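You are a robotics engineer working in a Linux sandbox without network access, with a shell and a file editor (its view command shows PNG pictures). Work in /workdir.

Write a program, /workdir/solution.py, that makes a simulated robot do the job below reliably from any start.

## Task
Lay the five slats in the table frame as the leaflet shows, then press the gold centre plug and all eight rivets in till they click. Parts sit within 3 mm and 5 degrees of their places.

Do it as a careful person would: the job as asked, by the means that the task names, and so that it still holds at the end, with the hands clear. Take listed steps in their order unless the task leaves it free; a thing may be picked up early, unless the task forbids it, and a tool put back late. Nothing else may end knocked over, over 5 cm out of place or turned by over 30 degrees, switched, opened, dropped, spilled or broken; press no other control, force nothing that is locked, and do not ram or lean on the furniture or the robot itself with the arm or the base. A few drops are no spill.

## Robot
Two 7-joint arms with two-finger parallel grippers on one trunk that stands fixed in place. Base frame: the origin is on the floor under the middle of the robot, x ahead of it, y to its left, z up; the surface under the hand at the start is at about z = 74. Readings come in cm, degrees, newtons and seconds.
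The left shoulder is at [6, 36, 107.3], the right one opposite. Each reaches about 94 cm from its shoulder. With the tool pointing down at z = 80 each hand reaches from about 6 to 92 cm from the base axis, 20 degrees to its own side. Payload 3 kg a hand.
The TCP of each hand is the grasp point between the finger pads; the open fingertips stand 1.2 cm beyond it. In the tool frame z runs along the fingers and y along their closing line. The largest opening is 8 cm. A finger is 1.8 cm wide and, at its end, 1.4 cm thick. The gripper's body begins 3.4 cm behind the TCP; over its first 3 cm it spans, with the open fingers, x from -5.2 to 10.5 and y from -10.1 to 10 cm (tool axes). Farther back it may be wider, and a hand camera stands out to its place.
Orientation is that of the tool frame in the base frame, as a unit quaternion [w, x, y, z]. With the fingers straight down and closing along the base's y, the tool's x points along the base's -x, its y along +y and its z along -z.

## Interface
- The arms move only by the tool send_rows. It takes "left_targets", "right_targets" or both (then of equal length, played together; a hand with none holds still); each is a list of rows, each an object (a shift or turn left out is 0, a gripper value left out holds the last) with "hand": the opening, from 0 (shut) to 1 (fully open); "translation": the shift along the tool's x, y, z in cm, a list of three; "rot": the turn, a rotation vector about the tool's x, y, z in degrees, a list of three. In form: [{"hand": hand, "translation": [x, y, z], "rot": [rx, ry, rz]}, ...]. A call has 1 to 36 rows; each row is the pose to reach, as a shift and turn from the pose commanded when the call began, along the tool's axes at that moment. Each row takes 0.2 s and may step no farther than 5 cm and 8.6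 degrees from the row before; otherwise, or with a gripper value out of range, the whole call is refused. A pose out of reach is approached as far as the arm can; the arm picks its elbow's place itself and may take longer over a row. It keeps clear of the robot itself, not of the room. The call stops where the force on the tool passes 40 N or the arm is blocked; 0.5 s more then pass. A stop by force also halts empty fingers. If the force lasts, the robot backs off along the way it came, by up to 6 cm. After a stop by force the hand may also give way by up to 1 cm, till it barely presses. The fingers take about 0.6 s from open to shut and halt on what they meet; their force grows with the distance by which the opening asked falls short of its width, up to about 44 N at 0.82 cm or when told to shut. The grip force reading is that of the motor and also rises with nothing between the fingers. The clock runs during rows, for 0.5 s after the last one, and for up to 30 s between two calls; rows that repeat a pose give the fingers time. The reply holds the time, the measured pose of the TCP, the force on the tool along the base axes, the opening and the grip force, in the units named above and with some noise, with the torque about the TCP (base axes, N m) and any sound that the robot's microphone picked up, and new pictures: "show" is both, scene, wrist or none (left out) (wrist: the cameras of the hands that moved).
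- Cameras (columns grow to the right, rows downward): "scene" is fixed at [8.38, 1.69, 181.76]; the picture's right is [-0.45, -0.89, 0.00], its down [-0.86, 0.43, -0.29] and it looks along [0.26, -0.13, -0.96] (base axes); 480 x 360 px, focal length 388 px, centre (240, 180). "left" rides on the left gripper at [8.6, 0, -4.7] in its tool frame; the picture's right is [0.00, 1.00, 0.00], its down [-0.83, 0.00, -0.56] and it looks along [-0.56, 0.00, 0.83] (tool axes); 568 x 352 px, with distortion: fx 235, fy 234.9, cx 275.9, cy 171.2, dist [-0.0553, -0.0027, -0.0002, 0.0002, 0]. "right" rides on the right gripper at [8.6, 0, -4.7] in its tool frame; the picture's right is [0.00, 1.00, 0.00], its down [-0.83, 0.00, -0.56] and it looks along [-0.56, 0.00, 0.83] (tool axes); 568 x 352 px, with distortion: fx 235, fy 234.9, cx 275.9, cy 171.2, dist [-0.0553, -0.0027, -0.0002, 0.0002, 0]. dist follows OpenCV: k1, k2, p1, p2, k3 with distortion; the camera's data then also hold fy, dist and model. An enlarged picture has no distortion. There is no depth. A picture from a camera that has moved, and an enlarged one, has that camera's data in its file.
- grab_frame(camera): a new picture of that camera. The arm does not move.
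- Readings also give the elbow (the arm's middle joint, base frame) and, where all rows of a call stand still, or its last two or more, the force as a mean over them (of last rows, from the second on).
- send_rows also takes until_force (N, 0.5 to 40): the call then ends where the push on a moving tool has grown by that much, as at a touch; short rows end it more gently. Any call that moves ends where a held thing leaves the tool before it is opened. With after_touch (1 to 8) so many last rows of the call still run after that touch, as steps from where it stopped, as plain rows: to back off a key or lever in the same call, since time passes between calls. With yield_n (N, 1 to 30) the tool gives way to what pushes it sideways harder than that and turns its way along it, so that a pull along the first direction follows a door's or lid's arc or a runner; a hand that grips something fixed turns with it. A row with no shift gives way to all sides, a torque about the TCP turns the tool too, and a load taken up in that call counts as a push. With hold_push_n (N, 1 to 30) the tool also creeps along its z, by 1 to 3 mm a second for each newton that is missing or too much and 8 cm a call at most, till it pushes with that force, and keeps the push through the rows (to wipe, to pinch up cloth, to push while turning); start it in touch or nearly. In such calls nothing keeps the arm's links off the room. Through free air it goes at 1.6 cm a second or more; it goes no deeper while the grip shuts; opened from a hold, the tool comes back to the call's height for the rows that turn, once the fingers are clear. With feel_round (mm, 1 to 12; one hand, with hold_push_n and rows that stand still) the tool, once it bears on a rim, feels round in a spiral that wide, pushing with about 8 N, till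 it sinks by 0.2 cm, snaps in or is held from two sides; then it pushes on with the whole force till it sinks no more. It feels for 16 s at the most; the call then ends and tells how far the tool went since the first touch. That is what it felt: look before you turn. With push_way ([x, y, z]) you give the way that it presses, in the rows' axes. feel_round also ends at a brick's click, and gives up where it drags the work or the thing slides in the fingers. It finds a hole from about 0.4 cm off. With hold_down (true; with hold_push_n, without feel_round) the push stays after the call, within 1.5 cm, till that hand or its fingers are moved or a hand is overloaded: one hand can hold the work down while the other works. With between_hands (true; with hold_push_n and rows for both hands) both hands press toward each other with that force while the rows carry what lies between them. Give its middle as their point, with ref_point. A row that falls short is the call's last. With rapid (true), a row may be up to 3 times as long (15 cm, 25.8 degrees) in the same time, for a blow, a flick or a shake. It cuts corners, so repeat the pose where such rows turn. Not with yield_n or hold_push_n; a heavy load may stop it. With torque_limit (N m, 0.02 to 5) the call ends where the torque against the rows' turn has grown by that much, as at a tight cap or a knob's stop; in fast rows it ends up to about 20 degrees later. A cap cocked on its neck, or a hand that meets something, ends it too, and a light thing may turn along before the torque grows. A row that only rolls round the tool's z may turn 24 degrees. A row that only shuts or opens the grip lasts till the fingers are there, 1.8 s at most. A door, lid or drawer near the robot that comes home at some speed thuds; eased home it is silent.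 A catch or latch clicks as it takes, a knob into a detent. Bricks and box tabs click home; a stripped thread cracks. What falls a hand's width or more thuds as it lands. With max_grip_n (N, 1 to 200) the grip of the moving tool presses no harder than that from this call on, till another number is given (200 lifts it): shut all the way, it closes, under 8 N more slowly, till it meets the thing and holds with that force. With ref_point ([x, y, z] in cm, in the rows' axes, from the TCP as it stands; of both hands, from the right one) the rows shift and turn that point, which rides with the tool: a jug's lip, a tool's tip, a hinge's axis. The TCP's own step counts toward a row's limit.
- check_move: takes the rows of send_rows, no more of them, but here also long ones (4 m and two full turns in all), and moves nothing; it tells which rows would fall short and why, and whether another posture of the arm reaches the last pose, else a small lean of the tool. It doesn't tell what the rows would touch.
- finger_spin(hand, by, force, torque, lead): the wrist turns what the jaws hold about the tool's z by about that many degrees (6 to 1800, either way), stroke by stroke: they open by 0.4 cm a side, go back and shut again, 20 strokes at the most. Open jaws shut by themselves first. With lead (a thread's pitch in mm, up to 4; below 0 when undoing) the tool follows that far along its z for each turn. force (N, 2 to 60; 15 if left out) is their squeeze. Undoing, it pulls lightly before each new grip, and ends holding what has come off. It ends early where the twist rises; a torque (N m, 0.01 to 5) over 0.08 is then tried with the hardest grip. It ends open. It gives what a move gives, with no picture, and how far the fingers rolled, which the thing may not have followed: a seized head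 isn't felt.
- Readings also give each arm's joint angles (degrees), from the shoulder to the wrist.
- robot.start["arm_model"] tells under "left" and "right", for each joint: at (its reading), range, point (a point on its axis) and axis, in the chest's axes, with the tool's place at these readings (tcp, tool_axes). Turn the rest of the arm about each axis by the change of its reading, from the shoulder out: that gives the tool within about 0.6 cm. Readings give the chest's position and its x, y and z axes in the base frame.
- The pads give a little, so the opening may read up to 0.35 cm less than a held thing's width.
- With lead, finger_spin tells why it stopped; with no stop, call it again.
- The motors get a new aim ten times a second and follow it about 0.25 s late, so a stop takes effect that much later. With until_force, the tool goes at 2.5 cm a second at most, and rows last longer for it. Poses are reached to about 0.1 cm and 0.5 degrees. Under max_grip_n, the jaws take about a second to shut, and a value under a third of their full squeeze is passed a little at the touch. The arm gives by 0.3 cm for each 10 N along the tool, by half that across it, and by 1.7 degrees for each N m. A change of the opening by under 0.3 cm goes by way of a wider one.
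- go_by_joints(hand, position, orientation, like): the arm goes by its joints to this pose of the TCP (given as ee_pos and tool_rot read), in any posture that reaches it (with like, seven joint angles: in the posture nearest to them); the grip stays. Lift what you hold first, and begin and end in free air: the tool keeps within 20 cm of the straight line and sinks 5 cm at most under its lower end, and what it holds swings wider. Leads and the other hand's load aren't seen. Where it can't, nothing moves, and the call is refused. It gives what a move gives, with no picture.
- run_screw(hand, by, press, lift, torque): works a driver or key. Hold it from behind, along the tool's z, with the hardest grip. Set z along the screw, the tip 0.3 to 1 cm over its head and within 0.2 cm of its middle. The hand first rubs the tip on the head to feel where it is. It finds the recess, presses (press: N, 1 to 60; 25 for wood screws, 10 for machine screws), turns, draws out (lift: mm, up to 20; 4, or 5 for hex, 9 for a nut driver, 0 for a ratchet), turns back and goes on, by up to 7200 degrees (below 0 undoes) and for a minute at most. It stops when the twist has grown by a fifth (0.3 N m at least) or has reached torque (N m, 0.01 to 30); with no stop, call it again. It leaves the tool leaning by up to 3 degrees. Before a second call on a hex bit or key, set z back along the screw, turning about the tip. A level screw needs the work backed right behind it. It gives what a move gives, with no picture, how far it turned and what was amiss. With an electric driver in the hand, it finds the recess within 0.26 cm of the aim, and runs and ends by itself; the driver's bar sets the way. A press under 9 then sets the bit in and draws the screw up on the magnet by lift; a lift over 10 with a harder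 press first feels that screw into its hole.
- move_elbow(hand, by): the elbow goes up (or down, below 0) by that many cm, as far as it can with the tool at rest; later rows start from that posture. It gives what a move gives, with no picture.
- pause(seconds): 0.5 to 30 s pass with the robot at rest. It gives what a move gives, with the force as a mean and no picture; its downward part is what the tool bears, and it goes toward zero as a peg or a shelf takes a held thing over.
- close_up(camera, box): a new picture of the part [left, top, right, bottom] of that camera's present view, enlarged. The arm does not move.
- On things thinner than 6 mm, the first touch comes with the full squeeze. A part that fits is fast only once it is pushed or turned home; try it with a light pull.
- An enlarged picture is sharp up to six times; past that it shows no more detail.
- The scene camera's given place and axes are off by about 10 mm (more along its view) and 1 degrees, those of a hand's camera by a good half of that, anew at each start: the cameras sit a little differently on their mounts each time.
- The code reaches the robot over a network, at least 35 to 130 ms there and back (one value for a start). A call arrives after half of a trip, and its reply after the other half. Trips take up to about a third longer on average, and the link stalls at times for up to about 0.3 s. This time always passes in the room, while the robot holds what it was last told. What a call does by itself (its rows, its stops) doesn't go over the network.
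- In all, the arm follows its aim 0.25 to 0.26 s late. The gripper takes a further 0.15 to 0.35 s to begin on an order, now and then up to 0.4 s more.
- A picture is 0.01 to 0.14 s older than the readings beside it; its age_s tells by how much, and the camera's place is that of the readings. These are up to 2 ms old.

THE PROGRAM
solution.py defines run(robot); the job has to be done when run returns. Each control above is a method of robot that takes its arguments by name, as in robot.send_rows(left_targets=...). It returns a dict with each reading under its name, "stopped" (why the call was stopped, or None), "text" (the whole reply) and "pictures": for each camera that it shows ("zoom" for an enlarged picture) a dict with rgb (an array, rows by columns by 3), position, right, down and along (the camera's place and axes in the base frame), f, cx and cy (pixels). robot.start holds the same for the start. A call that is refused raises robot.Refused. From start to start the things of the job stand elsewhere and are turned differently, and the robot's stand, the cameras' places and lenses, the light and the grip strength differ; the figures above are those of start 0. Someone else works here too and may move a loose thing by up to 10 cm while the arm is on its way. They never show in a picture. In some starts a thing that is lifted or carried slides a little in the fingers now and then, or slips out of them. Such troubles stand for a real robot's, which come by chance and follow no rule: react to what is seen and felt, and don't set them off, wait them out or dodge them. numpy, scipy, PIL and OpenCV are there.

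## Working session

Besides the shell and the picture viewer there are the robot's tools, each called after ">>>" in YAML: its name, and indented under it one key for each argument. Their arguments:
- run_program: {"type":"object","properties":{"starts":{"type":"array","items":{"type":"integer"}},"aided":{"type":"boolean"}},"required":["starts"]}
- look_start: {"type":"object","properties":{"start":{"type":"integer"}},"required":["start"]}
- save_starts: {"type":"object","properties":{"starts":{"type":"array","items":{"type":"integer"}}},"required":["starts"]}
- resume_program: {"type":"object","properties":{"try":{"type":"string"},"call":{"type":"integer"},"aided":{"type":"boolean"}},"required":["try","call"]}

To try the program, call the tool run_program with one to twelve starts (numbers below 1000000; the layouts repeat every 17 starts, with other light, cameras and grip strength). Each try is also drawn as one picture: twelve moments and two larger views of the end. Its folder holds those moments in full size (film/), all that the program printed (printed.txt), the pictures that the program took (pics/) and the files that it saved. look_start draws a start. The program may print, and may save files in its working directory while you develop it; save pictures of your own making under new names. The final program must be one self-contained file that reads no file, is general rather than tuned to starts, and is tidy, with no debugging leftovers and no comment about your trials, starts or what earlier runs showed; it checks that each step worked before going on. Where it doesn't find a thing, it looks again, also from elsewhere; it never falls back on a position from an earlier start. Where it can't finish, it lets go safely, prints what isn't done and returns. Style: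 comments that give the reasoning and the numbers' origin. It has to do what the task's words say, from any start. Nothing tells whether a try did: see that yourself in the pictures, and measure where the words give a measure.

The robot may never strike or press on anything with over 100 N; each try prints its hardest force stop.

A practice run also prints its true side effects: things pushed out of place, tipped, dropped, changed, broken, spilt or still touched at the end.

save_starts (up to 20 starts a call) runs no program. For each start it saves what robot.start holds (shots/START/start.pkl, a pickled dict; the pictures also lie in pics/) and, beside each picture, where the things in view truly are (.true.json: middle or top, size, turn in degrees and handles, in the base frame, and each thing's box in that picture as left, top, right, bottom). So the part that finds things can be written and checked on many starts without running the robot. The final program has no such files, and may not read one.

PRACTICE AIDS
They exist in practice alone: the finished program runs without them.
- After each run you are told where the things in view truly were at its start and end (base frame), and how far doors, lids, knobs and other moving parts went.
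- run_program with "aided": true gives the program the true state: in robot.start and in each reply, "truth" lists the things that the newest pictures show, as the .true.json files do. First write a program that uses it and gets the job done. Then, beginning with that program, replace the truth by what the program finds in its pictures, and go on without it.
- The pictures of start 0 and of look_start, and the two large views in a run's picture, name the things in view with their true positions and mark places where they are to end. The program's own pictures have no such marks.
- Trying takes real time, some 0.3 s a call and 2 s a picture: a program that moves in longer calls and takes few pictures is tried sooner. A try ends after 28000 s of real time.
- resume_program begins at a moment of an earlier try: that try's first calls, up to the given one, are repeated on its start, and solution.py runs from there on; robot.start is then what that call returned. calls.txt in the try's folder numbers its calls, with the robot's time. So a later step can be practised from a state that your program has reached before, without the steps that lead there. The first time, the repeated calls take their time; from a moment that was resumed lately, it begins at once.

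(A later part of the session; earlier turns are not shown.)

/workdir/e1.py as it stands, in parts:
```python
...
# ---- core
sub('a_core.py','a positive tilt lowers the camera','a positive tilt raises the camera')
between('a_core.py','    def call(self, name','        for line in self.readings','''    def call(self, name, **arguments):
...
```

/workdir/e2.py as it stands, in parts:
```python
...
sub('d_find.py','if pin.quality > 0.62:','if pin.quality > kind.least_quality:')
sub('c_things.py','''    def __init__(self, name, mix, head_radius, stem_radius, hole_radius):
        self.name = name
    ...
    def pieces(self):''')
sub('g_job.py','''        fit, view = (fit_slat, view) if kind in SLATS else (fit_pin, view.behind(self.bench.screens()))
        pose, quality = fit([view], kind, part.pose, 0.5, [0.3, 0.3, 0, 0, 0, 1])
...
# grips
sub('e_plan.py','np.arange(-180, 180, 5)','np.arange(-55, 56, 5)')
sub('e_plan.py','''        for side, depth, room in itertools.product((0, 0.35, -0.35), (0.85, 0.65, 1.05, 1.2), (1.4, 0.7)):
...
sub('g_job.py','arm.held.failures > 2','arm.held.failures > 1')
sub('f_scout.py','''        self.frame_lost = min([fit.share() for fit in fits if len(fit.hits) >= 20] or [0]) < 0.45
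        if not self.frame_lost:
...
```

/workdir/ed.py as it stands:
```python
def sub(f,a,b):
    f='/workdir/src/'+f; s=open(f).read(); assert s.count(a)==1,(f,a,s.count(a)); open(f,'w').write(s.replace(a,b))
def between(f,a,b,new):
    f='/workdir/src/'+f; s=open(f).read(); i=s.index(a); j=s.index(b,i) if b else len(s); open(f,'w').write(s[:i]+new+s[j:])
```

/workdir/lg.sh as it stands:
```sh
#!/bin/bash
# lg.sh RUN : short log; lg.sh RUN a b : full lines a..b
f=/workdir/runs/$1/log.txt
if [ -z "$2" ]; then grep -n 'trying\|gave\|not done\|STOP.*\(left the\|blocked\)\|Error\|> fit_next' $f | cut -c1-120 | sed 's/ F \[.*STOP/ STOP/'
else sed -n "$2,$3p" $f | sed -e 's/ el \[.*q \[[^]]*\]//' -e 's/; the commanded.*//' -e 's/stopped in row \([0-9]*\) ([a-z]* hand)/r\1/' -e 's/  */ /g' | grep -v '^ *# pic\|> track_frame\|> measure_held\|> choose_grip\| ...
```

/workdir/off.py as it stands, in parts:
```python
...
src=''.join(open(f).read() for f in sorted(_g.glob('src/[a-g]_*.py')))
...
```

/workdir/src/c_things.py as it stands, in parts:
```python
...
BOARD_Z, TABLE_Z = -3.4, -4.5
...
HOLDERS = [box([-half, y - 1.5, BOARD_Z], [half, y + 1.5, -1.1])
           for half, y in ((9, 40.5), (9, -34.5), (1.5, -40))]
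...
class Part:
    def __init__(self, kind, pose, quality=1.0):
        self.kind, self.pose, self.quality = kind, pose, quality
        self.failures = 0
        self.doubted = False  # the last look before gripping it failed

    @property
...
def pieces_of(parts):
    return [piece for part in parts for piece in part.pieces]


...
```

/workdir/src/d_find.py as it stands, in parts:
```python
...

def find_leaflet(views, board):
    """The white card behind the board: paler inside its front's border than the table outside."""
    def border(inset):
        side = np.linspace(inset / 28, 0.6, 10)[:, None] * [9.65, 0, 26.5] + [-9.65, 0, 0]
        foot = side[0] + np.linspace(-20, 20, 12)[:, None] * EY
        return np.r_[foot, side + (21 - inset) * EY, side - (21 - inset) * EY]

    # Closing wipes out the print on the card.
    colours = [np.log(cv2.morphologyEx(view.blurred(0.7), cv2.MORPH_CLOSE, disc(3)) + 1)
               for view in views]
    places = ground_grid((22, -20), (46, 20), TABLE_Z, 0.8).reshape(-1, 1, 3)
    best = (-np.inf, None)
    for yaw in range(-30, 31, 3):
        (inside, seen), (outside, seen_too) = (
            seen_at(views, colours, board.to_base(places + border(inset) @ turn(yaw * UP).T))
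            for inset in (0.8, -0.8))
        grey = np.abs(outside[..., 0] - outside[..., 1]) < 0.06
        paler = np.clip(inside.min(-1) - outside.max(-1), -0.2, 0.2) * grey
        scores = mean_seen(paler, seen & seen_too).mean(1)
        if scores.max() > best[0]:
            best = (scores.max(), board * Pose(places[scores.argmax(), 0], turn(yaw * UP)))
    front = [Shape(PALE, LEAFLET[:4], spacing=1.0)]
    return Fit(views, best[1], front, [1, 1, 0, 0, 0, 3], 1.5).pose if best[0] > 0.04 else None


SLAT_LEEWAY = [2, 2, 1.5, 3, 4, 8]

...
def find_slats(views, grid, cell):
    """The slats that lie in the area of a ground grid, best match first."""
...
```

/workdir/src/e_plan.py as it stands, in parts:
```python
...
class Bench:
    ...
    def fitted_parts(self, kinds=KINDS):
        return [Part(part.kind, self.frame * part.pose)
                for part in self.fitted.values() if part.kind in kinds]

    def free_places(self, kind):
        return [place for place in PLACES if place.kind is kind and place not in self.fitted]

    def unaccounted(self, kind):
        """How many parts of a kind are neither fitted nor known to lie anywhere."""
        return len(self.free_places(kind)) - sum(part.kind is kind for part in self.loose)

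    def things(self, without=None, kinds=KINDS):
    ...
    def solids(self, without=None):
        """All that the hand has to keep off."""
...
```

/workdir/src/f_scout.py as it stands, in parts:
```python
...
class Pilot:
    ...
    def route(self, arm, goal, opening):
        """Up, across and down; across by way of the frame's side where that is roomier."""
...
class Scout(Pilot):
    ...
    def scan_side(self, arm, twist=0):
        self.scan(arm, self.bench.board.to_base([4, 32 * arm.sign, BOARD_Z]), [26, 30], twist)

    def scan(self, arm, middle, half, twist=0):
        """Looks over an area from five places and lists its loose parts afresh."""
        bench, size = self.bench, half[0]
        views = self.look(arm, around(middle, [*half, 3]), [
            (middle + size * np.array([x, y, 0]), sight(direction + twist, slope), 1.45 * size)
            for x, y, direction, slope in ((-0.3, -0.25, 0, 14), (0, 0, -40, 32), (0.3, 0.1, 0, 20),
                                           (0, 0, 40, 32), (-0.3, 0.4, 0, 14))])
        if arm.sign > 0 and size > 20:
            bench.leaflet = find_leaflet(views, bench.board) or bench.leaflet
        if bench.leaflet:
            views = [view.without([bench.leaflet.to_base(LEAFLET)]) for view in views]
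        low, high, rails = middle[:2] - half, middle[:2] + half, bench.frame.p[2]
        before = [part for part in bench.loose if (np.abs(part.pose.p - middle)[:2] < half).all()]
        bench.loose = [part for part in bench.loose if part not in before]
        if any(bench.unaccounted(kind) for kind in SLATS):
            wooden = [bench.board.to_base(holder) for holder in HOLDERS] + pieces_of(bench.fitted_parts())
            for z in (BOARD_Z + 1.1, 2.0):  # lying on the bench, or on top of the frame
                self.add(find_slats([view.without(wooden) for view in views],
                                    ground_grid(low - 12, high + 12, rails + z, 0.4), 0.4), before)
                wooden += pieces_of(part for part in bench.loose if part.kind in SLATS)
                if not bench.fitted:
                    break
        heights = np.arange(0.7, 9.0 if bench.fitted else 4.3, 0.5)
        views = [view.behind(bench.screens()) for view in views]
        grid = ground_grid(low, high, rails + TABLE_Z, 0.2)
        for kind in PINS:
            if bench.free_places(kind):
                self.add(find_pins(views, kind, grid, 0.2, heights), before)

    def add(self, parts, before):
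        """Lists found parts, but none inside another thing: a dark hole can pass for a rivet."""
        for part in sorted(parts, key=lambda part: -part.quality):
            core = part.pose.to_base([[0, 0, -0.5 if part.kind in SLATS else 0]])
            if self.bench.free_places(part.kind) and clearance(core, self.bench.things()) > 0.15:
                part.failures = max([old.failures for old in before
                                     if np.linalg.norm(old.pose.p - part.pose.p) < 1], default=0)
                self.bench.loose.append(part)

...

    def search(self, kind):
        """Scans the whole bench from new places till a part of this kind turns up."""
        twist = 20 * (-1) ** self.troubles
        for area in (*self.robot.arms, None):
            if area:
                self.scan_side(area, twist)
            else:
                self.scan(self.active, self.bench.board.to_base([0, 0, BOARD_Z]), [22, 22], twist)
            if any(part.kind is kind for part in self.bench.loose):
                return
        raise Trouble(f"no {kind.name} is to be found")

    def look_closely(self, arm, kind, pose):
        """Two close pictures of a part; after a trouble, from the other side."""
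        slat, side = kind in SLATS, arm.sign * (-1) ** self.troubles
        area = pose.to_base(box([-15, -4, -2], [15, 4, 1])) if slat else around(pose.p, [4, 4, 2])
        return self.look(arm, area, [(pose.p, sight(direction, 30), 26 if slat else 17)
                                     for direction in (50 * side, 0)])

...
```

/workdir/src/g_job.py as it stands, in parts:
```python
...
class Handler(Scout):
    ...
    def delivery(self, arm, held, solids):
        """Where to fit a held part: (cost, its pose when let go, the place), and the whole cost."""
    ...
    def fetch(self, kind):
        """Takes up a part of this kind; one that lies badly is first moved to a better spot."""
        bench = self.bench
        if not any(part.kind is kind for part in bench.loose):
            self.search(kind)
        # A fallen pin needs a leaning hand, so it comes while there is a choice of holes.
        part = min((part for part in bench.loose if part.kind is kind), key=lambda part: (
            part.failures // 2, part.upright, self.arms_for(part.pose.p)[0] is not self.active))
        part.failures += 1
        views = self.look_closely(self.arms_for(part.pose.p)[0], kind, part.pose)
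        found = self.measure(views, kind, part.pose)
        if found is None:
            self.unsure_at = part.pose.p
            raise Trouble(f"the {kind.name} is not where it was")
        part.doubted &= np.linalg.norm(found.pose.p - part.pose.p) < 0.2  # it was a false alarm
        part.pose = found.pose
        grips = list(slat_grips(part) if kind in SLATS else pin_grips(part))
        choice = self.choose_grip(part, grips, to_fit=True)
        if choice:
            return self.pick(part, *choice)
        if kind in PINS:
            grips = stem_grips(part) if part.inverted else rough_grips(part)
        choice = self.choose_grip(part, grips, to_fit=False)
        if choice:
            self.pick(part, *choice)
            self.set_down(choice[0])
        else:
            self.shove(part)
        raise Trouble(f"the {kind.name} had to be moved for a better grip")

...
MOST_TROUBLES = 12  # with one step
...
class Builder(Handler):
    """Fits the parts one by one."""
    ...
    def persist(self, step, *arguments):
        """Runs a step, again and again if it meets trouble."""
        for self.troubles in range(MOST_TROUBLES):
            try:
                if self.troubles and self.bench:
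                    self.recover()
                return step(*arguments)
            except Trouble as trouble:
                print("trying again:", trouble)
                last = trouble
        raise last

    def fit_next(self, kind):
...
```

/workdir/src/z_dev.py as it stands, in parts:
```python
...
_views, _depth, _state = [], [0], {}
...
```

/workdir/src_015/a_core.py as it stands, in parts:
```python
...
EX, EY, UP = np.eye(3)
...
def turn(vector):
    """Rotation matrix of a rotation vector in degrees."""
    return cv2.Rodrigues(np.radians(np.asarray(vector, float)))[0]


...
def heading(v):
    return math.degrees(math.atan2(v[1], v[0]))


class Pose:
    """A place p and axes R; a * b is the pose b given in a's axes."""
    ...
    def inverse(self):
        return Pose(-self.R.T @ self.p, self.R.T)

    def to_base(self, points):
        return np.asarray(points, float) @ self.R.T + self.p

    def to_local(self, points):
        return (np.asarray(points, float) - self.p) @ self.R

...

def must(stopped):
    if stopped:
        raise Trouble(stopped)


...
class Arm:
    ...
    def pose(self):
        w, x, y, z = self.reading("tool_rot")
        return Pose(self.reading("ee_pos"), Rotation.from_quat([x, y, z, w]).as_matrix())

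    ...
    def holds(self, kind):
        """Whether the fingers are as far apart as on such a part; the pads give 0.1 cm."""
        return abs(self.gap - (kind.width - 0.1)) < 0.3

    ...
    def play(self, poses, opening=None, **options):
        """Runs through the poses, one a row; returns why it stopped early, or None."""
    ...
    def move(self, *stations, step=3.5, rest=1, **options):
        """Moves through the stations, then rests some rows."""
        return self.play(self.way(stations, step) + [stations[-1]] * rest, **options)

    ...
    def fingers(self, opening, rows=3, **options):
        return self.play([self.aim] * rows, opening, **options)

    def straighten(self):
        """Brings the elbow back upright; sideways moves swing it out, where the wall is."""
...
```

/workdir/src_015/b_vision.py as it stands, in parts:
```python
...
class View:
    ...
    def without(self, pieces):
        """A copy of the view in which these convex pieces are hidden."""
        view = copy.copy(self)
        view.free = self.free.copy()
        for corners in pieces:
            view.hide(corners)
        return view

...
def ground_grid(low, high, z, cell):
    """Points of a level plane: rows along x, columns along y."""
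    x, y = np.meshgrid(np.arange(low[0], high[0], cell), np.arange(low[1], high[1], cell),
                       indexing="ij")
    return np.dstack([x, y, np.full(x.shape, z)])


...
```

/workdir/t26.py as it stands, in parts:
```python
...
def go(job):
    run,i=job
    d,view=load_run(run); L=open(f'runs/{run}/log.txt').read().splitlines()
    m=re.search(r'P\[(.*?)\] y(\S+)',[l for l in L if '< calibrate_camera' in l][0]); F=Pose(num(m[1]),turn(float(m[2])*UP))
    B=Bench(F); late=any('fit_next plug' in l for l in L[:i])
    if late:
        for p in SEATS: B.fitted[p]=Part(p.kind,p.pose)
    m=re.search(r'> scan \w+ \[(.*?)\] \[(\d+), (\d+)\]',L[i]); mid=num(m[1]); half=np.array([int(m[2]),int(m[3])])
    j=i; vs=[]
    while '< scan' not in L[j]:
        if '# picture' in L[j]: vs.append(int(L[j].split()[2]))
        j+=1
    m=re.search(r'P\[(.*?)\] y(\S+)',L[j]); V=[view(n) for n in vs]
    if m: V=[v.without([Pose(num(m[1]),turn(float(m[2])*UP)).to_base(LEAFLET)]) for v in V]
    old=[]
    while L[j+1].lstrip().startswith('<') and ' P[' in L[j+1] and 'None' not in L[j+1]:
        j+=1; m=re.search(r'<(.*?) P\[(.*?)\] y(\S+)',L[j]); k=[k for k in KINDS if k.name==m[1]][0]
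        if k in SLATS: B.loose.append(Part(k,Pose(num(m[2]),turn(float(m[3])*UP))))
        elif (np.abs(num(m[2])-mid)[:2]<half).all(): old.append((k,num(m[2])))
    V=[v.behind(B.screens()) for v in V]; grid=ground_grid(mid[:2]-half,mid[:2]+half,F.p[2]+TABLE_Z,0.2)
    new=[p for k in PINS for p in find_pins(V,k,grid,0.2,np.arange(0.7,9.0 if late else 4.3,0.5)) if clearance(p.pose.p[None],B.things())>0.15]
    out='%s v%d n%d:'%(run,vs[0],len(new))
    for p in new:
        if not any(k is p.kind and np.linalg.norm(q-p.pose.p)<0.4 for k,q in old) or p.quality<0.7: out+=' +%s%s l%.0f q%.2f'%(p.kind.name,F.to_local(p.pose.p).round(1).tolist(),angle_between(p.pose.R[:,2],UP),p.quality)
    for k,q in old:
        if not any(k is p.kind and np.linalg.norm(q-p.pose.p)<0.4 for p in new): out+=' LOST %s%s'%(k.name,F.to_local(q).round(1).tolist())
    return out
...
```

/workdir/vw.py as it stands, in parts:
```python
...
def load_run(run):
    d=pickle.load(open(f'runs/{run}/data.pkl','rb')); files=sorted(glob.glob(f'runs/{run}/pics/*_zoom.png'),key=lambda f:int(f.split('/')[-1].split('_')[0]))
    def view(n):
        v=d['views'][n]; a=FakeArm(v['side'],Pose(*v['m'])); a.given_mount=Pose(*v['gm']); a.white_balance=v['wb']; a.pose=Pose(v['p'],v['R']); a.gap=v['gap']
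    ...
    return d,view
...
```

```bash
cd /workdir && cat > e3.py <<'E'
from ed import *
sub('c_things.py','''        self.failures = 0
''','''        self.failures = 0
        self.misses = 0  # close looks in a row that did not show it
''')
sub('e_plan.py','''    def unaccounted(self, kind):
        """How many parts of a kind are neither fitted nor known to lie anywhere."""
        return len(self.free_places(kind)) - sum(part.kind is kind for part in self.loose)
''','''    def available(self, kind):
        """The loose parts of a kind, less the dark spots that only pass for one from afar."""
        return [part for part in self.loose if part.kind is kind and part.misses < 2]

    def unaccounted(self, kinds):
        """Whether one of these is neither fitted nor known to lie anywhere."""
        return any(len(self.free_places(kind)) > len(self.available(kind)) for kind in kinds)
''')
between('f_scout.py','        if any(bench.unaccounted(kind)','        heights = np.arange','''        for z in (BOARD_Z + 1.1, 2.0):  # lying on the bench, or on top of the frame
            if bench.unaccounted(SLATS):
                wooden = [bench.board.to_base(holder) for holder in HOLDERS] + pieces_of(
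                    part for part in bench.loose + bench.fitted_parts() if part.kind in SLATS)
                self.add(find_slats([view.without(wooden) for view in views],
                                    ground_grid(low - 12, high + 12, rails + z, 0.4), 0.4), before)
''')
sub('f_scout.py','''                part.failures = max([old.failures for old in before
                                     if np.linalg.norm(old.pose.p - part.pose.p) < 1], default=0)
''','''                for old in before:
                    if old.kind is part.kind and np.linalg.norm(old.pose.p - part.pose.p) < 1:
                        part.failures, part.misses = old.failures, old.misses
''')
between('f_scout.py','    def search','    def look_closely','''    def search(self, kind):
        """Scans the whole bench, from new places each time, till a part of this kind turns up."""
        bench = self.bench
        for twist, side in itertools.product((20, -20, 40, -40), (*self.robot.arms, None)):
            if side:
                self.scan_side(side, twist)
            else:
                self.scan(self.robot.arms[twist > 0], bench.board.to_base([0, 0, BOARD_Z]), [20, 20], twist)
            if bench.available(kind):
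                return
            bench.loose = [part for part in bench.loose if part.kind is not kind or twist != -20]
        raise Lost(f"no {kind.name} is to be found")

''')
sub('f_scout.py','''            bench.loose = [part for part in bench.loose if part.kind is not kind or twist != -20]
        raise Lost''','''        raise Lost''')
sub('a_core.py','''def must(stopped):''','''class Lost(Trouble):
    """A part is nowhere on the bench, so trying again is of no use."""


def must(stopped):''')
sub('g_job.py','''        if not any(part.kind is kind for part in bench.loose):
            self.search(kind)''','''        if not bench.available(kind):
            self.search(kind)''')
sub('g_job.py','''min((part for part in bench.loose if part.kind is kind), key=lambda part: (''','''min(bench.available(kind), key=lambda part: (''')
sub('g_job.py','''        part.failures += 1
        views =''','''        part.failures += 1
        part.misses += 1
        views =''')
sub('g_job.py','''        part.pose = found.pose
        grips =''','''        part.pose, part.misses = found.pose, 0
        grips =''')
sub('g_job.py','''            except Trouble as trouble:
                print("trying again:", trouble)
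                last = trouble
        raise last
''','''            except Trouble as trouble:
                if isinstance(trouble, Lost) or self.troubles == MOST_TROUBLES - 1:
                    raise
                print("trying again:", trouble)
''')
E
python3 e3.py && cat > fi.py <<'E'

# ---- practice only: drop parts on purpose on the way, to exercise the recovery
_hover = Builder.hover
def _dropping_hover(self, arm, height, area):
    if 'rng' not in _state: _state['rng'] = np.random.default_rng(int(abs(self.robot.controls.start['left_ee_pos'][0] * 1000))); _state['dropped'] = set()
    rng = _state['rng']; key = len(self.bench.fitted)
    if key not in _state['dropped'] and arm.holds(arm.held.kind):
        _state['dropped'].add(key)
        goal, _ = self.delivery(arm, arm.held, self.bench.solids())
        if goal and rng.random() < (P_SLAT if arm.held.kind in SLATS else P_PIN):
            tool = Pose(self.bench.frame.to_base(goal[2].pose.p) + height * UP, goal[1].R) * arm.held.pose.inverse()
            first, *stations = self.route(arm, tool, None)
            arm.move(first, rest=0)
            way = arm.way(stations, step=2.0); k = max(1, int(len(way) * rng.uniform(*SPAN)))
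            arm.straighten(); arm.play(way[:k]); at = self.bench.frame.to_local(arm.pose.p)
            print('trying: DROP', arm.held.kind.name, at.round(1))
            arm.play((way[k:] + way[-1:] * 3)[:3], arm.gap + 0.6); arm.fingers(0, rows=4)
    return _hover(self, arm, height, area)
Builder.hover = _dropping_hover
P_SLAT, P_PIN, SPAN = 0.4, 0.6, (0.0, 1.0)
E
./mk.sh fi.py
```

```text
(no output)
```

>>> run_program:
  starts: [8,10,11,12]
  aided: true

```text
start 8: the program ran to its end; ended at 2068 s after 1039 calls; force stops 0; side effects: none; picture: runs/016_start8/film.png
truly, at the start (base frame, cm): long teak slat middle [46.0, 17.2, 75.8], turned -90.0 degrees; middling teak slat middle [46.0, 24.2, 75.8], turned 90.0 degrees; middling teak slat middle [46.0, -23.2, 75.8], turned -90.0 degrees; short teak slat middle [46.0, 31.2, 75.8], turned 90.0 degrees; short teak slat middle [46.0, -30.2, 75.8], turned -90.0 degrees; black push rivet middle [39.3, 44.1, 75.5], turned 170.0 degrees; black push rivet middle [62.0, 37.5, 76.6], turned -18.0 degrees; black push rivet middle [56.0, 46.7, 75.5], turned -91.0 degrees; black push rivet middle [61.1, 34.3, 76.6], turned 177.0 degrees; black push rivet middle [57.6, -35.6, 76.6], turned 76.0 degrees; black push rivet middle [44.9, -46.8, 75.5], turned -154.0 degrees; black push rivet middle [62.8, -23.3, 76.6], turned 70.0 degrees; black push rivet middle [57.0, -44.9, 76.6], turned 84.0 degrees; gold centre plug middle [49.5, -45.3, 76.6], turned 170.0 degrees; table leaflet middle [77.7, -1.5, 87.3], turned -94.0 degrees; side table frame middle [46.0, -3.0, 77.1], turned -90.0 degrees
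truly, at the end (base frame, cm): long teak slat middle [46.0, -3.0, 79.2], turned -90.0 degrees; middling teak slat middle [46.0, 2.5, 79.2], turned 90.0 degrees; middling teak slat middle [46.1, -8.5, 79.2], turned -90.0 degrees; short teak slat middle [45.9, 8.0, 79.2], turned 91.0 degrees; short teak slat middle [46.0, -14.0, 79.2], turned -90.0 degrees; black push rivet middle [51.2, 8.0, 79.3], turned 170.0 degrees; black push rivet middle [51.2, 2.5, 79.3], turned -97.0 degrees; black push rivet middle [40.8, 2.5, 79.3], turned 143.0 degrees; black push rivet middle [40.8, 8.0, 79.3], turned -168.0 degrees; black push rivet middle [51.2, -8.5, 79.3], turned 76.0 degrees; black push rivet middle [40.8, -8.5, 79.3], turned 114.0 degrees; black push rivet middle [51.2, -14.0, 79.3], turned 62.0 degrees; black push rivet middle [40.8, -14.0, 79.3], turned 85.0 degrees; gold centre plug middle [46.0, -3.0, 79.3], turned -71.0 degrees
trying: DROP middling slat [  2.9 -19.3   8.1]
trying again: the middling slat is no longer square in the fingers
trying again: the middling slat had to be moved for a better grip
trying: DROP plug [  2.8 -37.5   8. ]
trying again: the plug is no longer square in the fingers
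trying again: the plug is not where it was
trying again: the plug had to be moved for a better grip
trying again: the rivet is not where it was
trying: DROP rivet [ 5.2 -5.5  8. ]
trying again: the rivet is no longer square in the fingers
trying: DROP rivet [ 5.1 -5.5  8. ]
trying again: the rivet is no longer square in the fingers
trying: DROP rivet [ 8.2 19.3  8.1]
trying again: the rivet is no longer square in the fingers
trying: DROP rivet [10.2 48.6  8.1]
trying again: the rivet is no longer square in the fingers
trying again: the rivet is not where it was
trying again: the rivet had to be moved for a better grip
trying again: the hole in the middling slat is not where it was
trying again: the hole in the middling slat is not where it was
trying again: the hole in the middling slat is not where it was
trying again: the hole in the middling slat is not where it was
trying again: the hole in the middling slat is not where it was
trying again: the hole in the middling slat is not where it was
trying again: the hole in the middling slat is not where it was
done: all slats laid, all pins home
pictures 211 calls 828 snaps 11 other sounds [" ['thud'", " ['pop'", " ['pop'", " ['thud'", " ['pop'"]

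start 10: the program ran to its end; ended at 280 s after 136 calls; force stops 0; side effects: st slat1 is still touched; picture: runs/016_start10/film.png
truly, at the start (base frame, cm): long teak slat middle [61.0, 27.2, 75.8], turned -90.0 degrees; middling teak slat middle [73.7, 36.9, 75.8], turned 89.0 degrees; middling teak slat middle [61.0, -13.2, 75.8], turned -90.0 degrees; short teak slat middle [46.1, 52.2, 75.6], turned 180.0 degrees; short teak slat middle [61.0, -20.2, 75.8], turned -90.0 degrees; black push rivet middle [59.1, 50.9, 75.5], turned -65.0 degrees; black push rivet middle [48.8, 32.4, 76.6], turned -65.0 degrees; black push rivet middle [76.3, 51.0, 75.5], turned 128.0 degrees; black push rivet middle [60.1, 54.0, 75.5], turned -18.0 degrees; black push rivet middle [75.6, -33.1, 76.6], turned 130.0 degrees; black push rivet middle [68.9, -34.3, 76.6], turned -138.0 degrees; black push rivet middle [61.1, -40.3, 75.5], turned -110.0 degrees; black push rivet middle [57.8, -24.9, 76.6], turned -133.0 degrees; gold centre plug middle [55.8, -37.1, 75.5], turned 134.0 degrees; side table frame middle [61.0, 7.0, 77.1], turned -90.0 degrees; table job board middle [61.0, 7.0, 75.7], turned -90.0 degrees
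truly, at the end (base frame, cm): long teak slat middle [60.9, 7.0, 79.2], turned -90.0 degrees; middling teak slat middle [73.6, 37.0, 85.6], turned 89.0 degrees; middling teak slat middle [61.0, -13.2, 75.8], turned -90.0 degrees; short teak slat middle [46.1, 52.2, 75.6], turned 180.0 degrees; short teak slat middle [61.0, -20.2, 75.8], turned -90.0 degrees; black push rivet middle [59.1, 50.9, 75.5], turned -65.0 degrees; black push rivet middle [48.8, 32.4, 76.6], turned -65.0 degrees; black push rivet middle [76.3, 51.0, 75.5], turned 128.0 degrees; black push rivet middle [60.1, 54.0, 75.5], turned -18.0 degrees; black push rivet middle [75.6, -33.1, 76.6], turned 130.0 degrees; black push rivet middle [68.9, -34.3, 76.6], turned -138.0 degrees; black push rivet middle [61.1, -40.3, 75.5], turned -110.0 degrees; black push rivet middle [57.8, -24.9, 76.6], turned -133.0 degrees; gold centre plug middle [55.8, -37.1, 75.5], turned 134.0 degrees; side table frame middle [61.0, 7.0, 77.1], turned -90.0 degrees; table job board middle [61.0, 7.0, 75.7], turned -90.0 degrees
trying again: no free way for the hand
trying again: no free way for the hand
trying again: no free way for the hand
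trying again: no free way for the hand
trying again: no free way for the hand
trying again: no free way for the hand
trying again: no free way for the hand
trying again: no free way for the hand
trying again: no free way for the hand
trying again: no free way for the hand
trying again: no free way for the hand
gave up: no free way for the hand
trying again: no free way for the hand
trying again: no free way for the hand
trying again: no free way for the hand
trying again: no free way for the hand
trying again: no free way for the hand
trying again: no free way for the hand
trying again: no free way for the hand
trying again: no free way for the hand
trying again: no free way for the hand
trying again: no free way for the hand
trying again: no free way for the hand
gave up: no free way for the hand
not done: middling slat, middling slat, short slat, short slat, plug, rivet, rivet, rivet, rivet, rivet, rivet, rivet, r
pictures 30 calls 106 snaps 0 other sounds []

start 11: the program ran to its end; ended at 938 s after 279 calls; force stops 0; side effects: none; picture: runs/016_start11/film.png
truly, at the start (base frame, cm): long teak slat middle [51.0, 17.2, 75.8], turned -90.0 degrees; middling teak slat middle [51.0, 24.2, 75.8], turned 90.0 degrees; middling teak slat middle [51.0, -23.2, 75.8], turned -90.0 degrees; short teak slat middle [44.5, 32.6, 75.8], turned 94.0 degrees; short teak slat middle [51.0, -30.2, 75.8], turned -90.0 degrees; black push rivet middle [58.6, 47.2, 75.5], turned -141.0 degrees; black push rivet middle [47.7, 43.5, 75.5], turned -155.0 degrees; black push rivet middle [58.3, 30.0, 76.6], turned -178.0 degrees; black push rivet middle [53.3, 41.1, 75.5], turned 130.0 degrees; black push rivet middle [46.5, -43.5, 76.6], turned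 -129.0 degrees; black push rivet middle [63.5, -40.5, 76.6], turned -149.0 degrees; black push rivet middle [59.5, -45.0, 76.6], turned 4.0 degrees; black push rivet middle [39.7, -35.5, 76.6], turned 76.0 degrees; gold centre plug middle [54.0, -50.1, 75.5], turned 43.0 degrees; side table frame middle [51.0, -3.0, 77.1], turned -90.0 degrees; table job board middle [51.0, -3.0, 75.7], turned -90.0 degrees
truly, at the end (base frame, cm): long teak slat middle [50.9, -2.9, 79.2], turned -90.0 degrees; middling teak slat middle [51.1, 2.5, 79.2], turned 90.0 degrees; middling teak slat middle [51.0, -8.4, 79.2], turned -90.0 degrees; short teak slat middle [44.5, 32.6, 75.8], turned 94.0 degrees; short teak slat middle [51.0, -30.2, 75.8], turned -90.0 degrees; black push rivet middle [58.6, 47.2, 75.5], turned -141.0 degrees; black push rivet middle [47.7, 43.5, 75.5], turned -155.0 degrees; black push rivet middle [58.3, 30.0, 76.6], turned -178.0 degrees; black push rivet middle [53.3, 41.1, 75.5], turned 130.0 degrees; black push rivet middle [46.5, -43.5, 76.6], turned -129.0 degrees; black push rivet middle [63.5, -40.5, 76.6], turned -149.0 degrees; black push rivet middle [59.5, -45.0, 76.6], turned 4.0 degrees; black push rivet middle [39.7, -35.5, 76.6], turned 76.0 degrees; gold centre plug middle [54.0, -50.1, 75.5], turned 43.0 degrees
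trying again: the middling slat is not where it was
trying again: the middling slat is not where it was
trying: DROP middling slat [5.3 6.4 8.1]
trying again: the middling slat is no longer square in the fingers
trying again: there is no room for the fingers round the middling slat
trying again: there is no room for the fingers round the middling slat
trying again: there is no room for the fingers round the middling slat
trying again: there is no room for the fingers round the middling slat
trying again: there is no room for the fingers round the middling slat
trying again: there is no room for the fingers round the middling slat
trying again: there is no room for the fingers round the middling slat
trying again: there is no room for the fingers round the middling slat
trying again: there is no room for the fingers round the middling slat
trying again: there is no room for the fingers round the middling slat
trying again: there is no room for the fingers round the middling slat
trying again: there is no room for the fingers round the middling slat
trying again: there is no room for the fingers round the middling slat
gave up: there is no room for the fingers round the middling slat
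not done: middling slat, short slat, short slat, plug, rivet, rivet, rivet, rivet, rivet, rivet, rivet, rivet
pictures 79 calls 200 snaps 0 other sounds []

start 12: the program ran to its end; ended at 1481 s after 590 calls; force stops 0; side effects: none; picture: runs/016_start12/film.png
truly, at the start (base frame, cm): long teak slat middle [56.0, 12.2, 75.8], turned -90.0 degrees; middling teak slat middle [56.0, 19.2, 75.8], turned 90.0 degrees; middling teak slat middle [56.0, -28.2, 75.8], turned -90.0 degrees; short teak slat middle [71.4, 39.1, 75.5], turned 14.0 degrees; short teak slat middle [56.0, -35.2, 75.8], turned -90.0 degrees; black push rivet middle [49.5, 38.8, 75.5], turned 4.0 degrees; black push rivet middle [42.1, 31.7, 76.6], turned -45.0 degrees; black push rivet middle [58.4, 38.3, 75.5], turned 113.0 degrees; black push rivet middle [49.2, 26.8, 76.6], turned -84.0 degrees; black push rivet middle [46.8, -46.3, 76.6], turned -149.0 degrees; black push rivet middle [58.4, -49.6, 76.6], turned 108.0 degrees; black push rivet middle [51.4, -55.7, 75.5], turned -32.0 degrees; black push rivet middle [70.5, -41.3, 76.6], turned 84.0 degrees; gold centre plug middle [63.1, -52.0, 75.5], turned 93.0 degrees; side table frame middle [56.0, -8.0, 77.1], turned -90.0 degrees; table job board middle [56.0, -8.0, 75.7], turned -90.0 degrees
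truly, at the end (base frame, cm): long teak slat middle [56.0, -8.0, 79.2], turned -90.0 degrees; middling teak slat middle [56.0, -2.5, 79.2], turned 90.0 degrees; middling teak slat middle [55.9, -13.5, 79.2], turned -90.0 degrees; short teak slat middle [56.2, 3.0, 79.2], turned 89.0 degrees; short teak slat middle [56.2, -19.0, 79.2], turned -90.0 degrees; black push rivet middle [49.5, 38.8, 75.5], turned 4.0 degrees; black push rivet middle [42.1, 31.7, 76.6], turned -45.0 degrees; black push rivet middle [58.4, 38.3, 75.5], turned 113.0 degrees; black push rivet middle [49.2, 26.8, 76.6], turned -84.0 degrees; black push rivet middle [46.8, -46.3, 76.6], turned -149.0 degrees; black push rivet middle [58.4, -49.6, 76.6], turned 108.0 degrees; black push rivet middle [51.4, -55.7, 75.5], turned -32.0 degrees; black push rivet middle [70.5, -41.3, 76.6], turned 84.0 degrees; gold centre plug middle [63.1, -52.0, 75.5], turned 93.0 degrees
trying: DROP long slat [0.1 8.2 8. ]
trying again: the long slat is no longer square in the fingers
trying again: the middling slat is not where it was
trying again: the middling slat is not where it was
trying again: the table frame is not where it was
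trying again: the table frame is not where it was
trying again: the table frame is not where it was
trying again: the table frame is not where it was
trying again: stopped in row 11 (left hand): the held thing left the tool
trying again: the table frame is not where it was
trying again: the table frame is not where it was
trying again: stopped in row 9 (left hand): the held thing left the tool
trying again: the short slat does not lie in its seat
trying: DROP short slat [ -0.  -11.9   8.1]
trying again: the short slat is no longer square in the fingers
trying again: there is no room for the fingers round the short slat
trying again: there is no room for the fingers round the short slat
trying again: there is no room for the fingers round the short slat
trying again: there is no room for the fingers round the short slat
trying again: there is no room for the fingers round the short slat
trying again: there is no room for the fingers round the short slat
trying again: there is no room for the fingers round the short slat
trying again: there is no room for the fingers round the short slat
trying again: there is no room for the fingers round the short slat
trying again: there is no room for the fingers round the short slat
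gave up: there is no room for the fingers round the short slat
not done: short slat, plug, rivet, rivet, rivet, rivet, rivet, rivet, rivet, rivet
pictures 148 calls 442 snaps 0 other sounds [" ['thud'", " ['thud'"]
```

```bash
cd /workdir && grep -n 'no free way' runs/016_start10/log.txt | head -1; W=170 ./lg.sh 016_start10 200 300 | grep -v 'measure_held \[' | head -50; grep -m2 '< scan\|calibrate_camera None' runs/016_start10/log.txt | cut -c1-100
```

```text
183:  !! lay_slat no free way for the hand
 !! recover no free way for the hand
trying again: no free way for the hand
> recover
 . t248 l 2 [73.76 36.98 86.6 ] y-1 l0 F [-0.5 0.3 -1.7] gap 3.97 
 > set_down left
 > resting_pose left
 < resting_pose P[68.94 33.02 76.47] y-15.0 l0.0 cpu 0.4
 !! set_down no free way for the hand
 !! recover no free way for the hand
trying again: no free way for the hand
> recover
 . t249 l 2 [73.76 36.98 86.6 ] y-1 l0 F [-0.6 0.3 -1.2] gap 3.97 
 > set_down left
 > resting_pose left
 < resting_pose P[68.94 33.02 76.47] y-15.0 l0.0 cpu 0.4
 !! set_down no free way for the hand
 !! recover no free way for the hand
trying again: no free way for the hand
> recover
 . t251 l 2 [73.76 36.98 86.6 ] y-1 l0 F [-0.1 -0.4 -1. ] gap 3.97 
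 > set_down left
 > resting_pose left
 < resting_pose P[68.94 33.02 76.47] y-15.0 l0.0 cpu 0.4
 !! set_down no free way for the hand
 !! recover no free way for the hand
trying again: no free way for the hand
> recover
 . t253 l 2 [73.76 36.98 86.6 ] y-1 l0 F [-0.1 0. -1.2] gap 3.97 
 > set_down left
 > resting_pose left
 < resting_pose P[68.94 33.02 76.47] y-15.0 l0.0 cpu 0.3
 !! set_down no free way for the hand
 !! recover no free way for the hand
trying again: no free way for the hand
> recover
 . t255 l 2 [73.76 36.98 86.6 ] y-1 l0 F [ 0.1 0.5 -1.4] gap 3.97 
 > set_down left
 > resting_pose left
 < resting_pose P[68.94 33.02 76.47] y-15.0 l0.0 cpu 0.3
 !! set_down no free way for the hand
 !! recover no free way for the hand
trying again: no free way for the hand
> recover
 . t256 l 2 [73.76 36.98 86.6 ] y-1 l0 F [-0.1 0.1 -0.9] gap 3.97 
 > set_down left
 > resting_pose left
 < resting_pose P[68.94 33.02 76.47] y-15.0 l0.0 cpu 0.4
 !! set_down no free way for the hand
 !! recover no free way for the hand
trying again: no free way for the hand
< calibrate_camera None P[61.    7.   78.47] y0.1 l0.0 wb [1.05 1.   0.97] cpu 2.6
< scan None None
```

View /workdir/runs/016_start10/film.png

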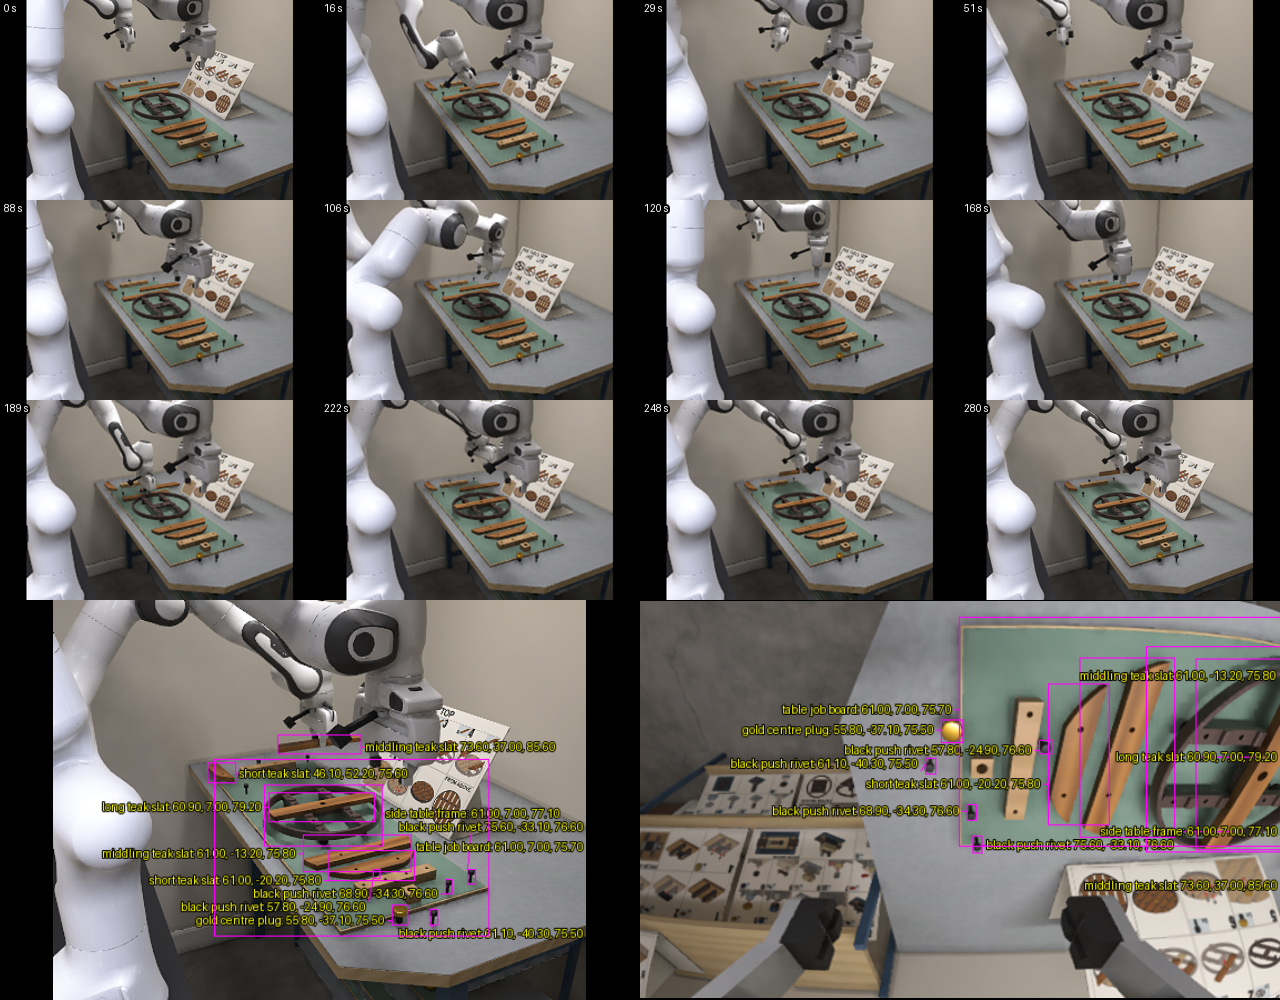

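```bash
cd /workdir && python3 vw.py 016_start10 a.png 3 v0 v6 v7 v8 v9 v10 >/dev/null; grep -h 'scan None' runs/01[56]_*/log.txt | cut -c1-60 | sort | uniq -c | sort -rn | grep -c None\ None; for r in runs/01[56]_*; do echo $r $(grep -m1 'find_leaflet' $r/log.txt | cut -c1-120); done
```

```text
1
runs/015_start0 ~ fit 1 find_leaflet [v6, v7, v8, v9, v10] n 223 share 0.60 0.60 d [ 0.14 -0.26 0. ] [ 0. 0. -0.55]
runs/015_start1 ~ fit 1 find_leaflet [v6, v7, v8, v9, v10] n 235 share 0.56 0.56 d [ 0.49 -0.27 0. ] [ 0. 0. -1.06]
runs/015_start13 ~ fit 1 find_leaflet [v6, v7, v8, v9, v10] n 244 share 0.50 0.50 d [ 0.25 -0.23 0. ] [ 0. 0. -1.06]
runs/015_start3 ~ fit 1 find_leaflet [v6, v7, v8, v9, v10] n 162 share 0.53 0.53 d [ 0.11 -0.91 0. ] [ 0. 0. -1.88]
runs/015_start5 ~ fit 1 find_leaflet [v6, v7, v8, v9, v10] n 193 share 0.59 0.59 d [ 0.22 -0.96 0. ] [ 0. 0. -1.58]
runs/015_start6 ~ fit 1 find_leaflet [v6, v7, v8, v9, v10] n 212 share 0.59 0.59 d [ 0.32 -0.16 0. ] [ 0. 0. -0.36]
runs/015_start7 ~ fit 1 find_leaflet [v6, v7, v8, v9, v10] n 208 share 0.58 0.58 d [0.09 0.05 0. ] [ 0. 0. -1.04]
runs/015_start9 ~ fit 1 find_leaflet [v6, v7, v8, v9, v10] n 221 share 0.44 0.44 d [ 0.37 -0.05 0. ] [ 0. 0. -0.39]
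runs/016_start10
runs/016_start11 ~ fit 1 find_leaflet [v6, v7, v8, v9, v10] n 211 share 0.63 0.63 d [ 0.65 -0.17 0. ] [ 0. 0. -0.43]
runs/016_start12 ~ fit 1 find_leaflet [v6, v7, v8, v9, v10] n 206 share 0.60 0.60 d [-0.08 -0.6 0. ] [0. 0. 0.92]
runs/016_start8 ~ fit 1 find_leaflet [v6, v7, v8, v9, v10] n 218 share 0.57 0.57 d [-0.12 -0.05 0. ] [ 0. 0. -0.57]
```

View /workdir/my/a.png

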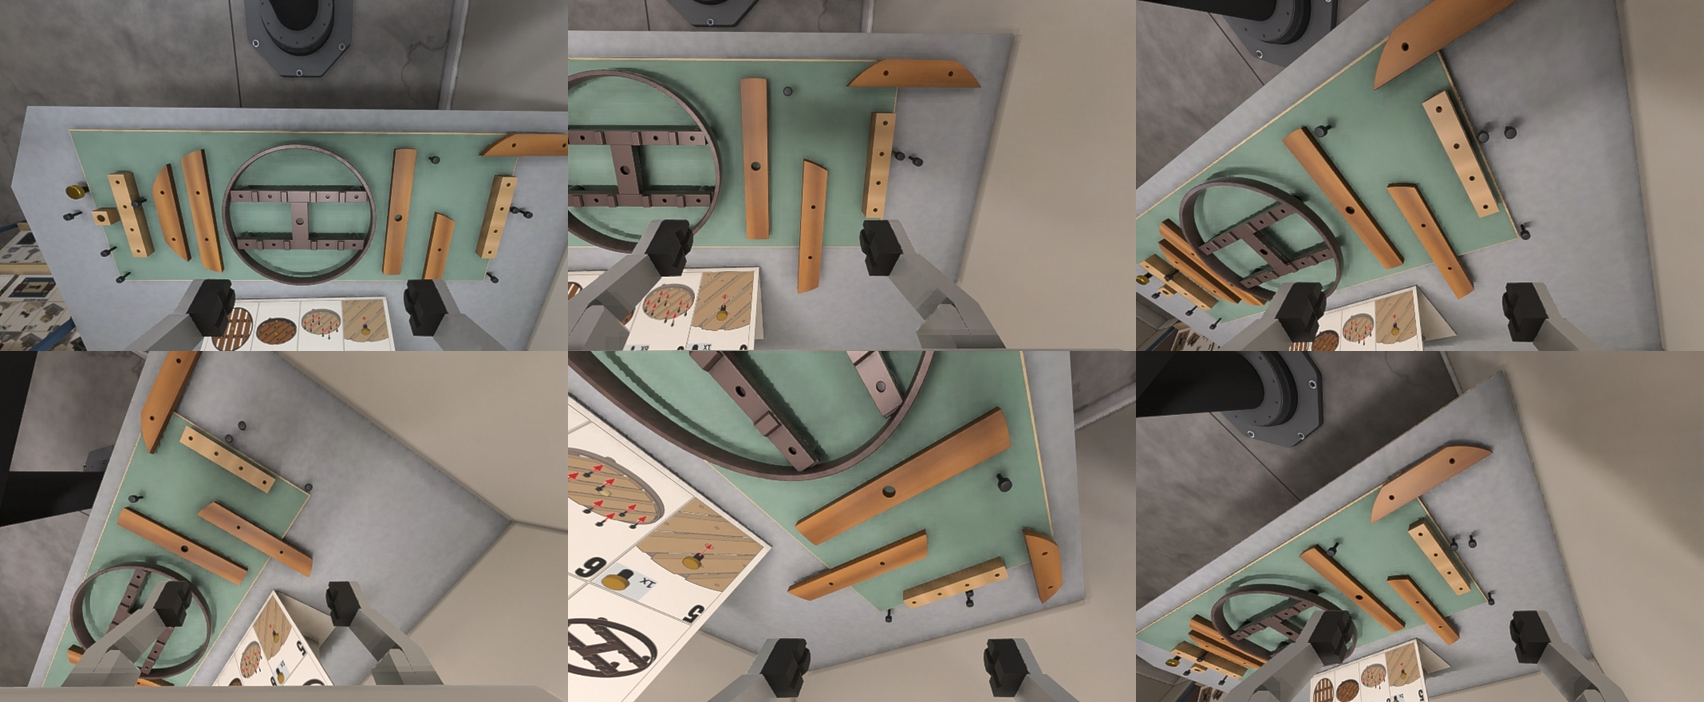

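```bash
cd /workdir && cat > t27.py <<'E'
from vw import *
import re,sys,inspect,off
def num(s): return np.array([float(x) for x in s.split()])
src_=src[src.index('def find_leaflet'):src.index('SLAT_LEEWAY =')].replace("    front = [Shape","    print('  score %.3f'%best[0],board.to_local(best[1].p),'%.0f'%heading(best[1].R[:,0]),end=' ')\n    front = [Shape")
exec(src_)
for run in sys.argv[1:]:
    d,view=load_run(run); L=open(f'runs/{run}/log.txt').read().splitlines()
    m=re.search(r'P\[(.*?)\] y(\S+)',[l for l in L if '< calibrate_camera' in l][0]); F=Pose(num(m[1]),turn(float(m[2])*UP))
    print(run,end='')
    for vs in (range(6,11),range(16,21),[*range(6,11),*range(16,21)]):
        r=find_leaflet([view(n) for n in vs],F)
    print(r and F.to_local(r.p))
E
python3 t27.py 016_start10 016_start8 016_start11 016_start12 015_start3 015_start5 015_start9
```

```text
016_start10  score 0.038 [32.4  0.  -4.5] 3   score 0.091 [32.4 -0.8 -4.5] 3   score 0.072 [32.4 -0.8 -4.5] 3 [32.69 -0.69 -4.5 ]
016_start8  score 0.089 [32.4  1.6 -4.5] -3   score 0.058 [31.6  1.6 -4.5] -3   score 0.067 [32.4  1.6 -4.5] -3 [32.28  1.54 -4.5 ]
016_start11  score 0.040 [30.8  1.6 -4.5] -3   score 0.047 [31.6  2.4 -4.5] -0   score 0.049 [31.6  1.6 -4.5] -3 [31.57  1.46 -4.5 ]
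016_start12  score 0.048 [30.   4.  -4.5] 0   score 0.046 [30.8  3.2 -4.5] 0   score 0.055 [30.   4.  -4.5] 3 [29.8   3.34 -4.5 ]
015_start3  score 0.049 [29.2 -4.8 -4.5] 3   score 0.061 [29.2 -5.6 -4.5] 3   score 0.060 [30.  -5.6 -4.5] 0 [29.36 -5.76 -4.5 ]
015_start5  score 0.062 [33.2 -4.  -4.5] 12   score 0.090 [33.2 -4.8 -4.5] 12   score 0.081 [33.2 -4.8 -4.5] 12 [33.63 -4.9  -4.5 ]
015_start9  score 0.059 [30.   0.8 -4.5] 0   score 0.048 [30.8  0.  -4.5] -3   score 0.056 [30.   0.8 -4.5] 0 [30.29  0.68 -4.5 ]
```

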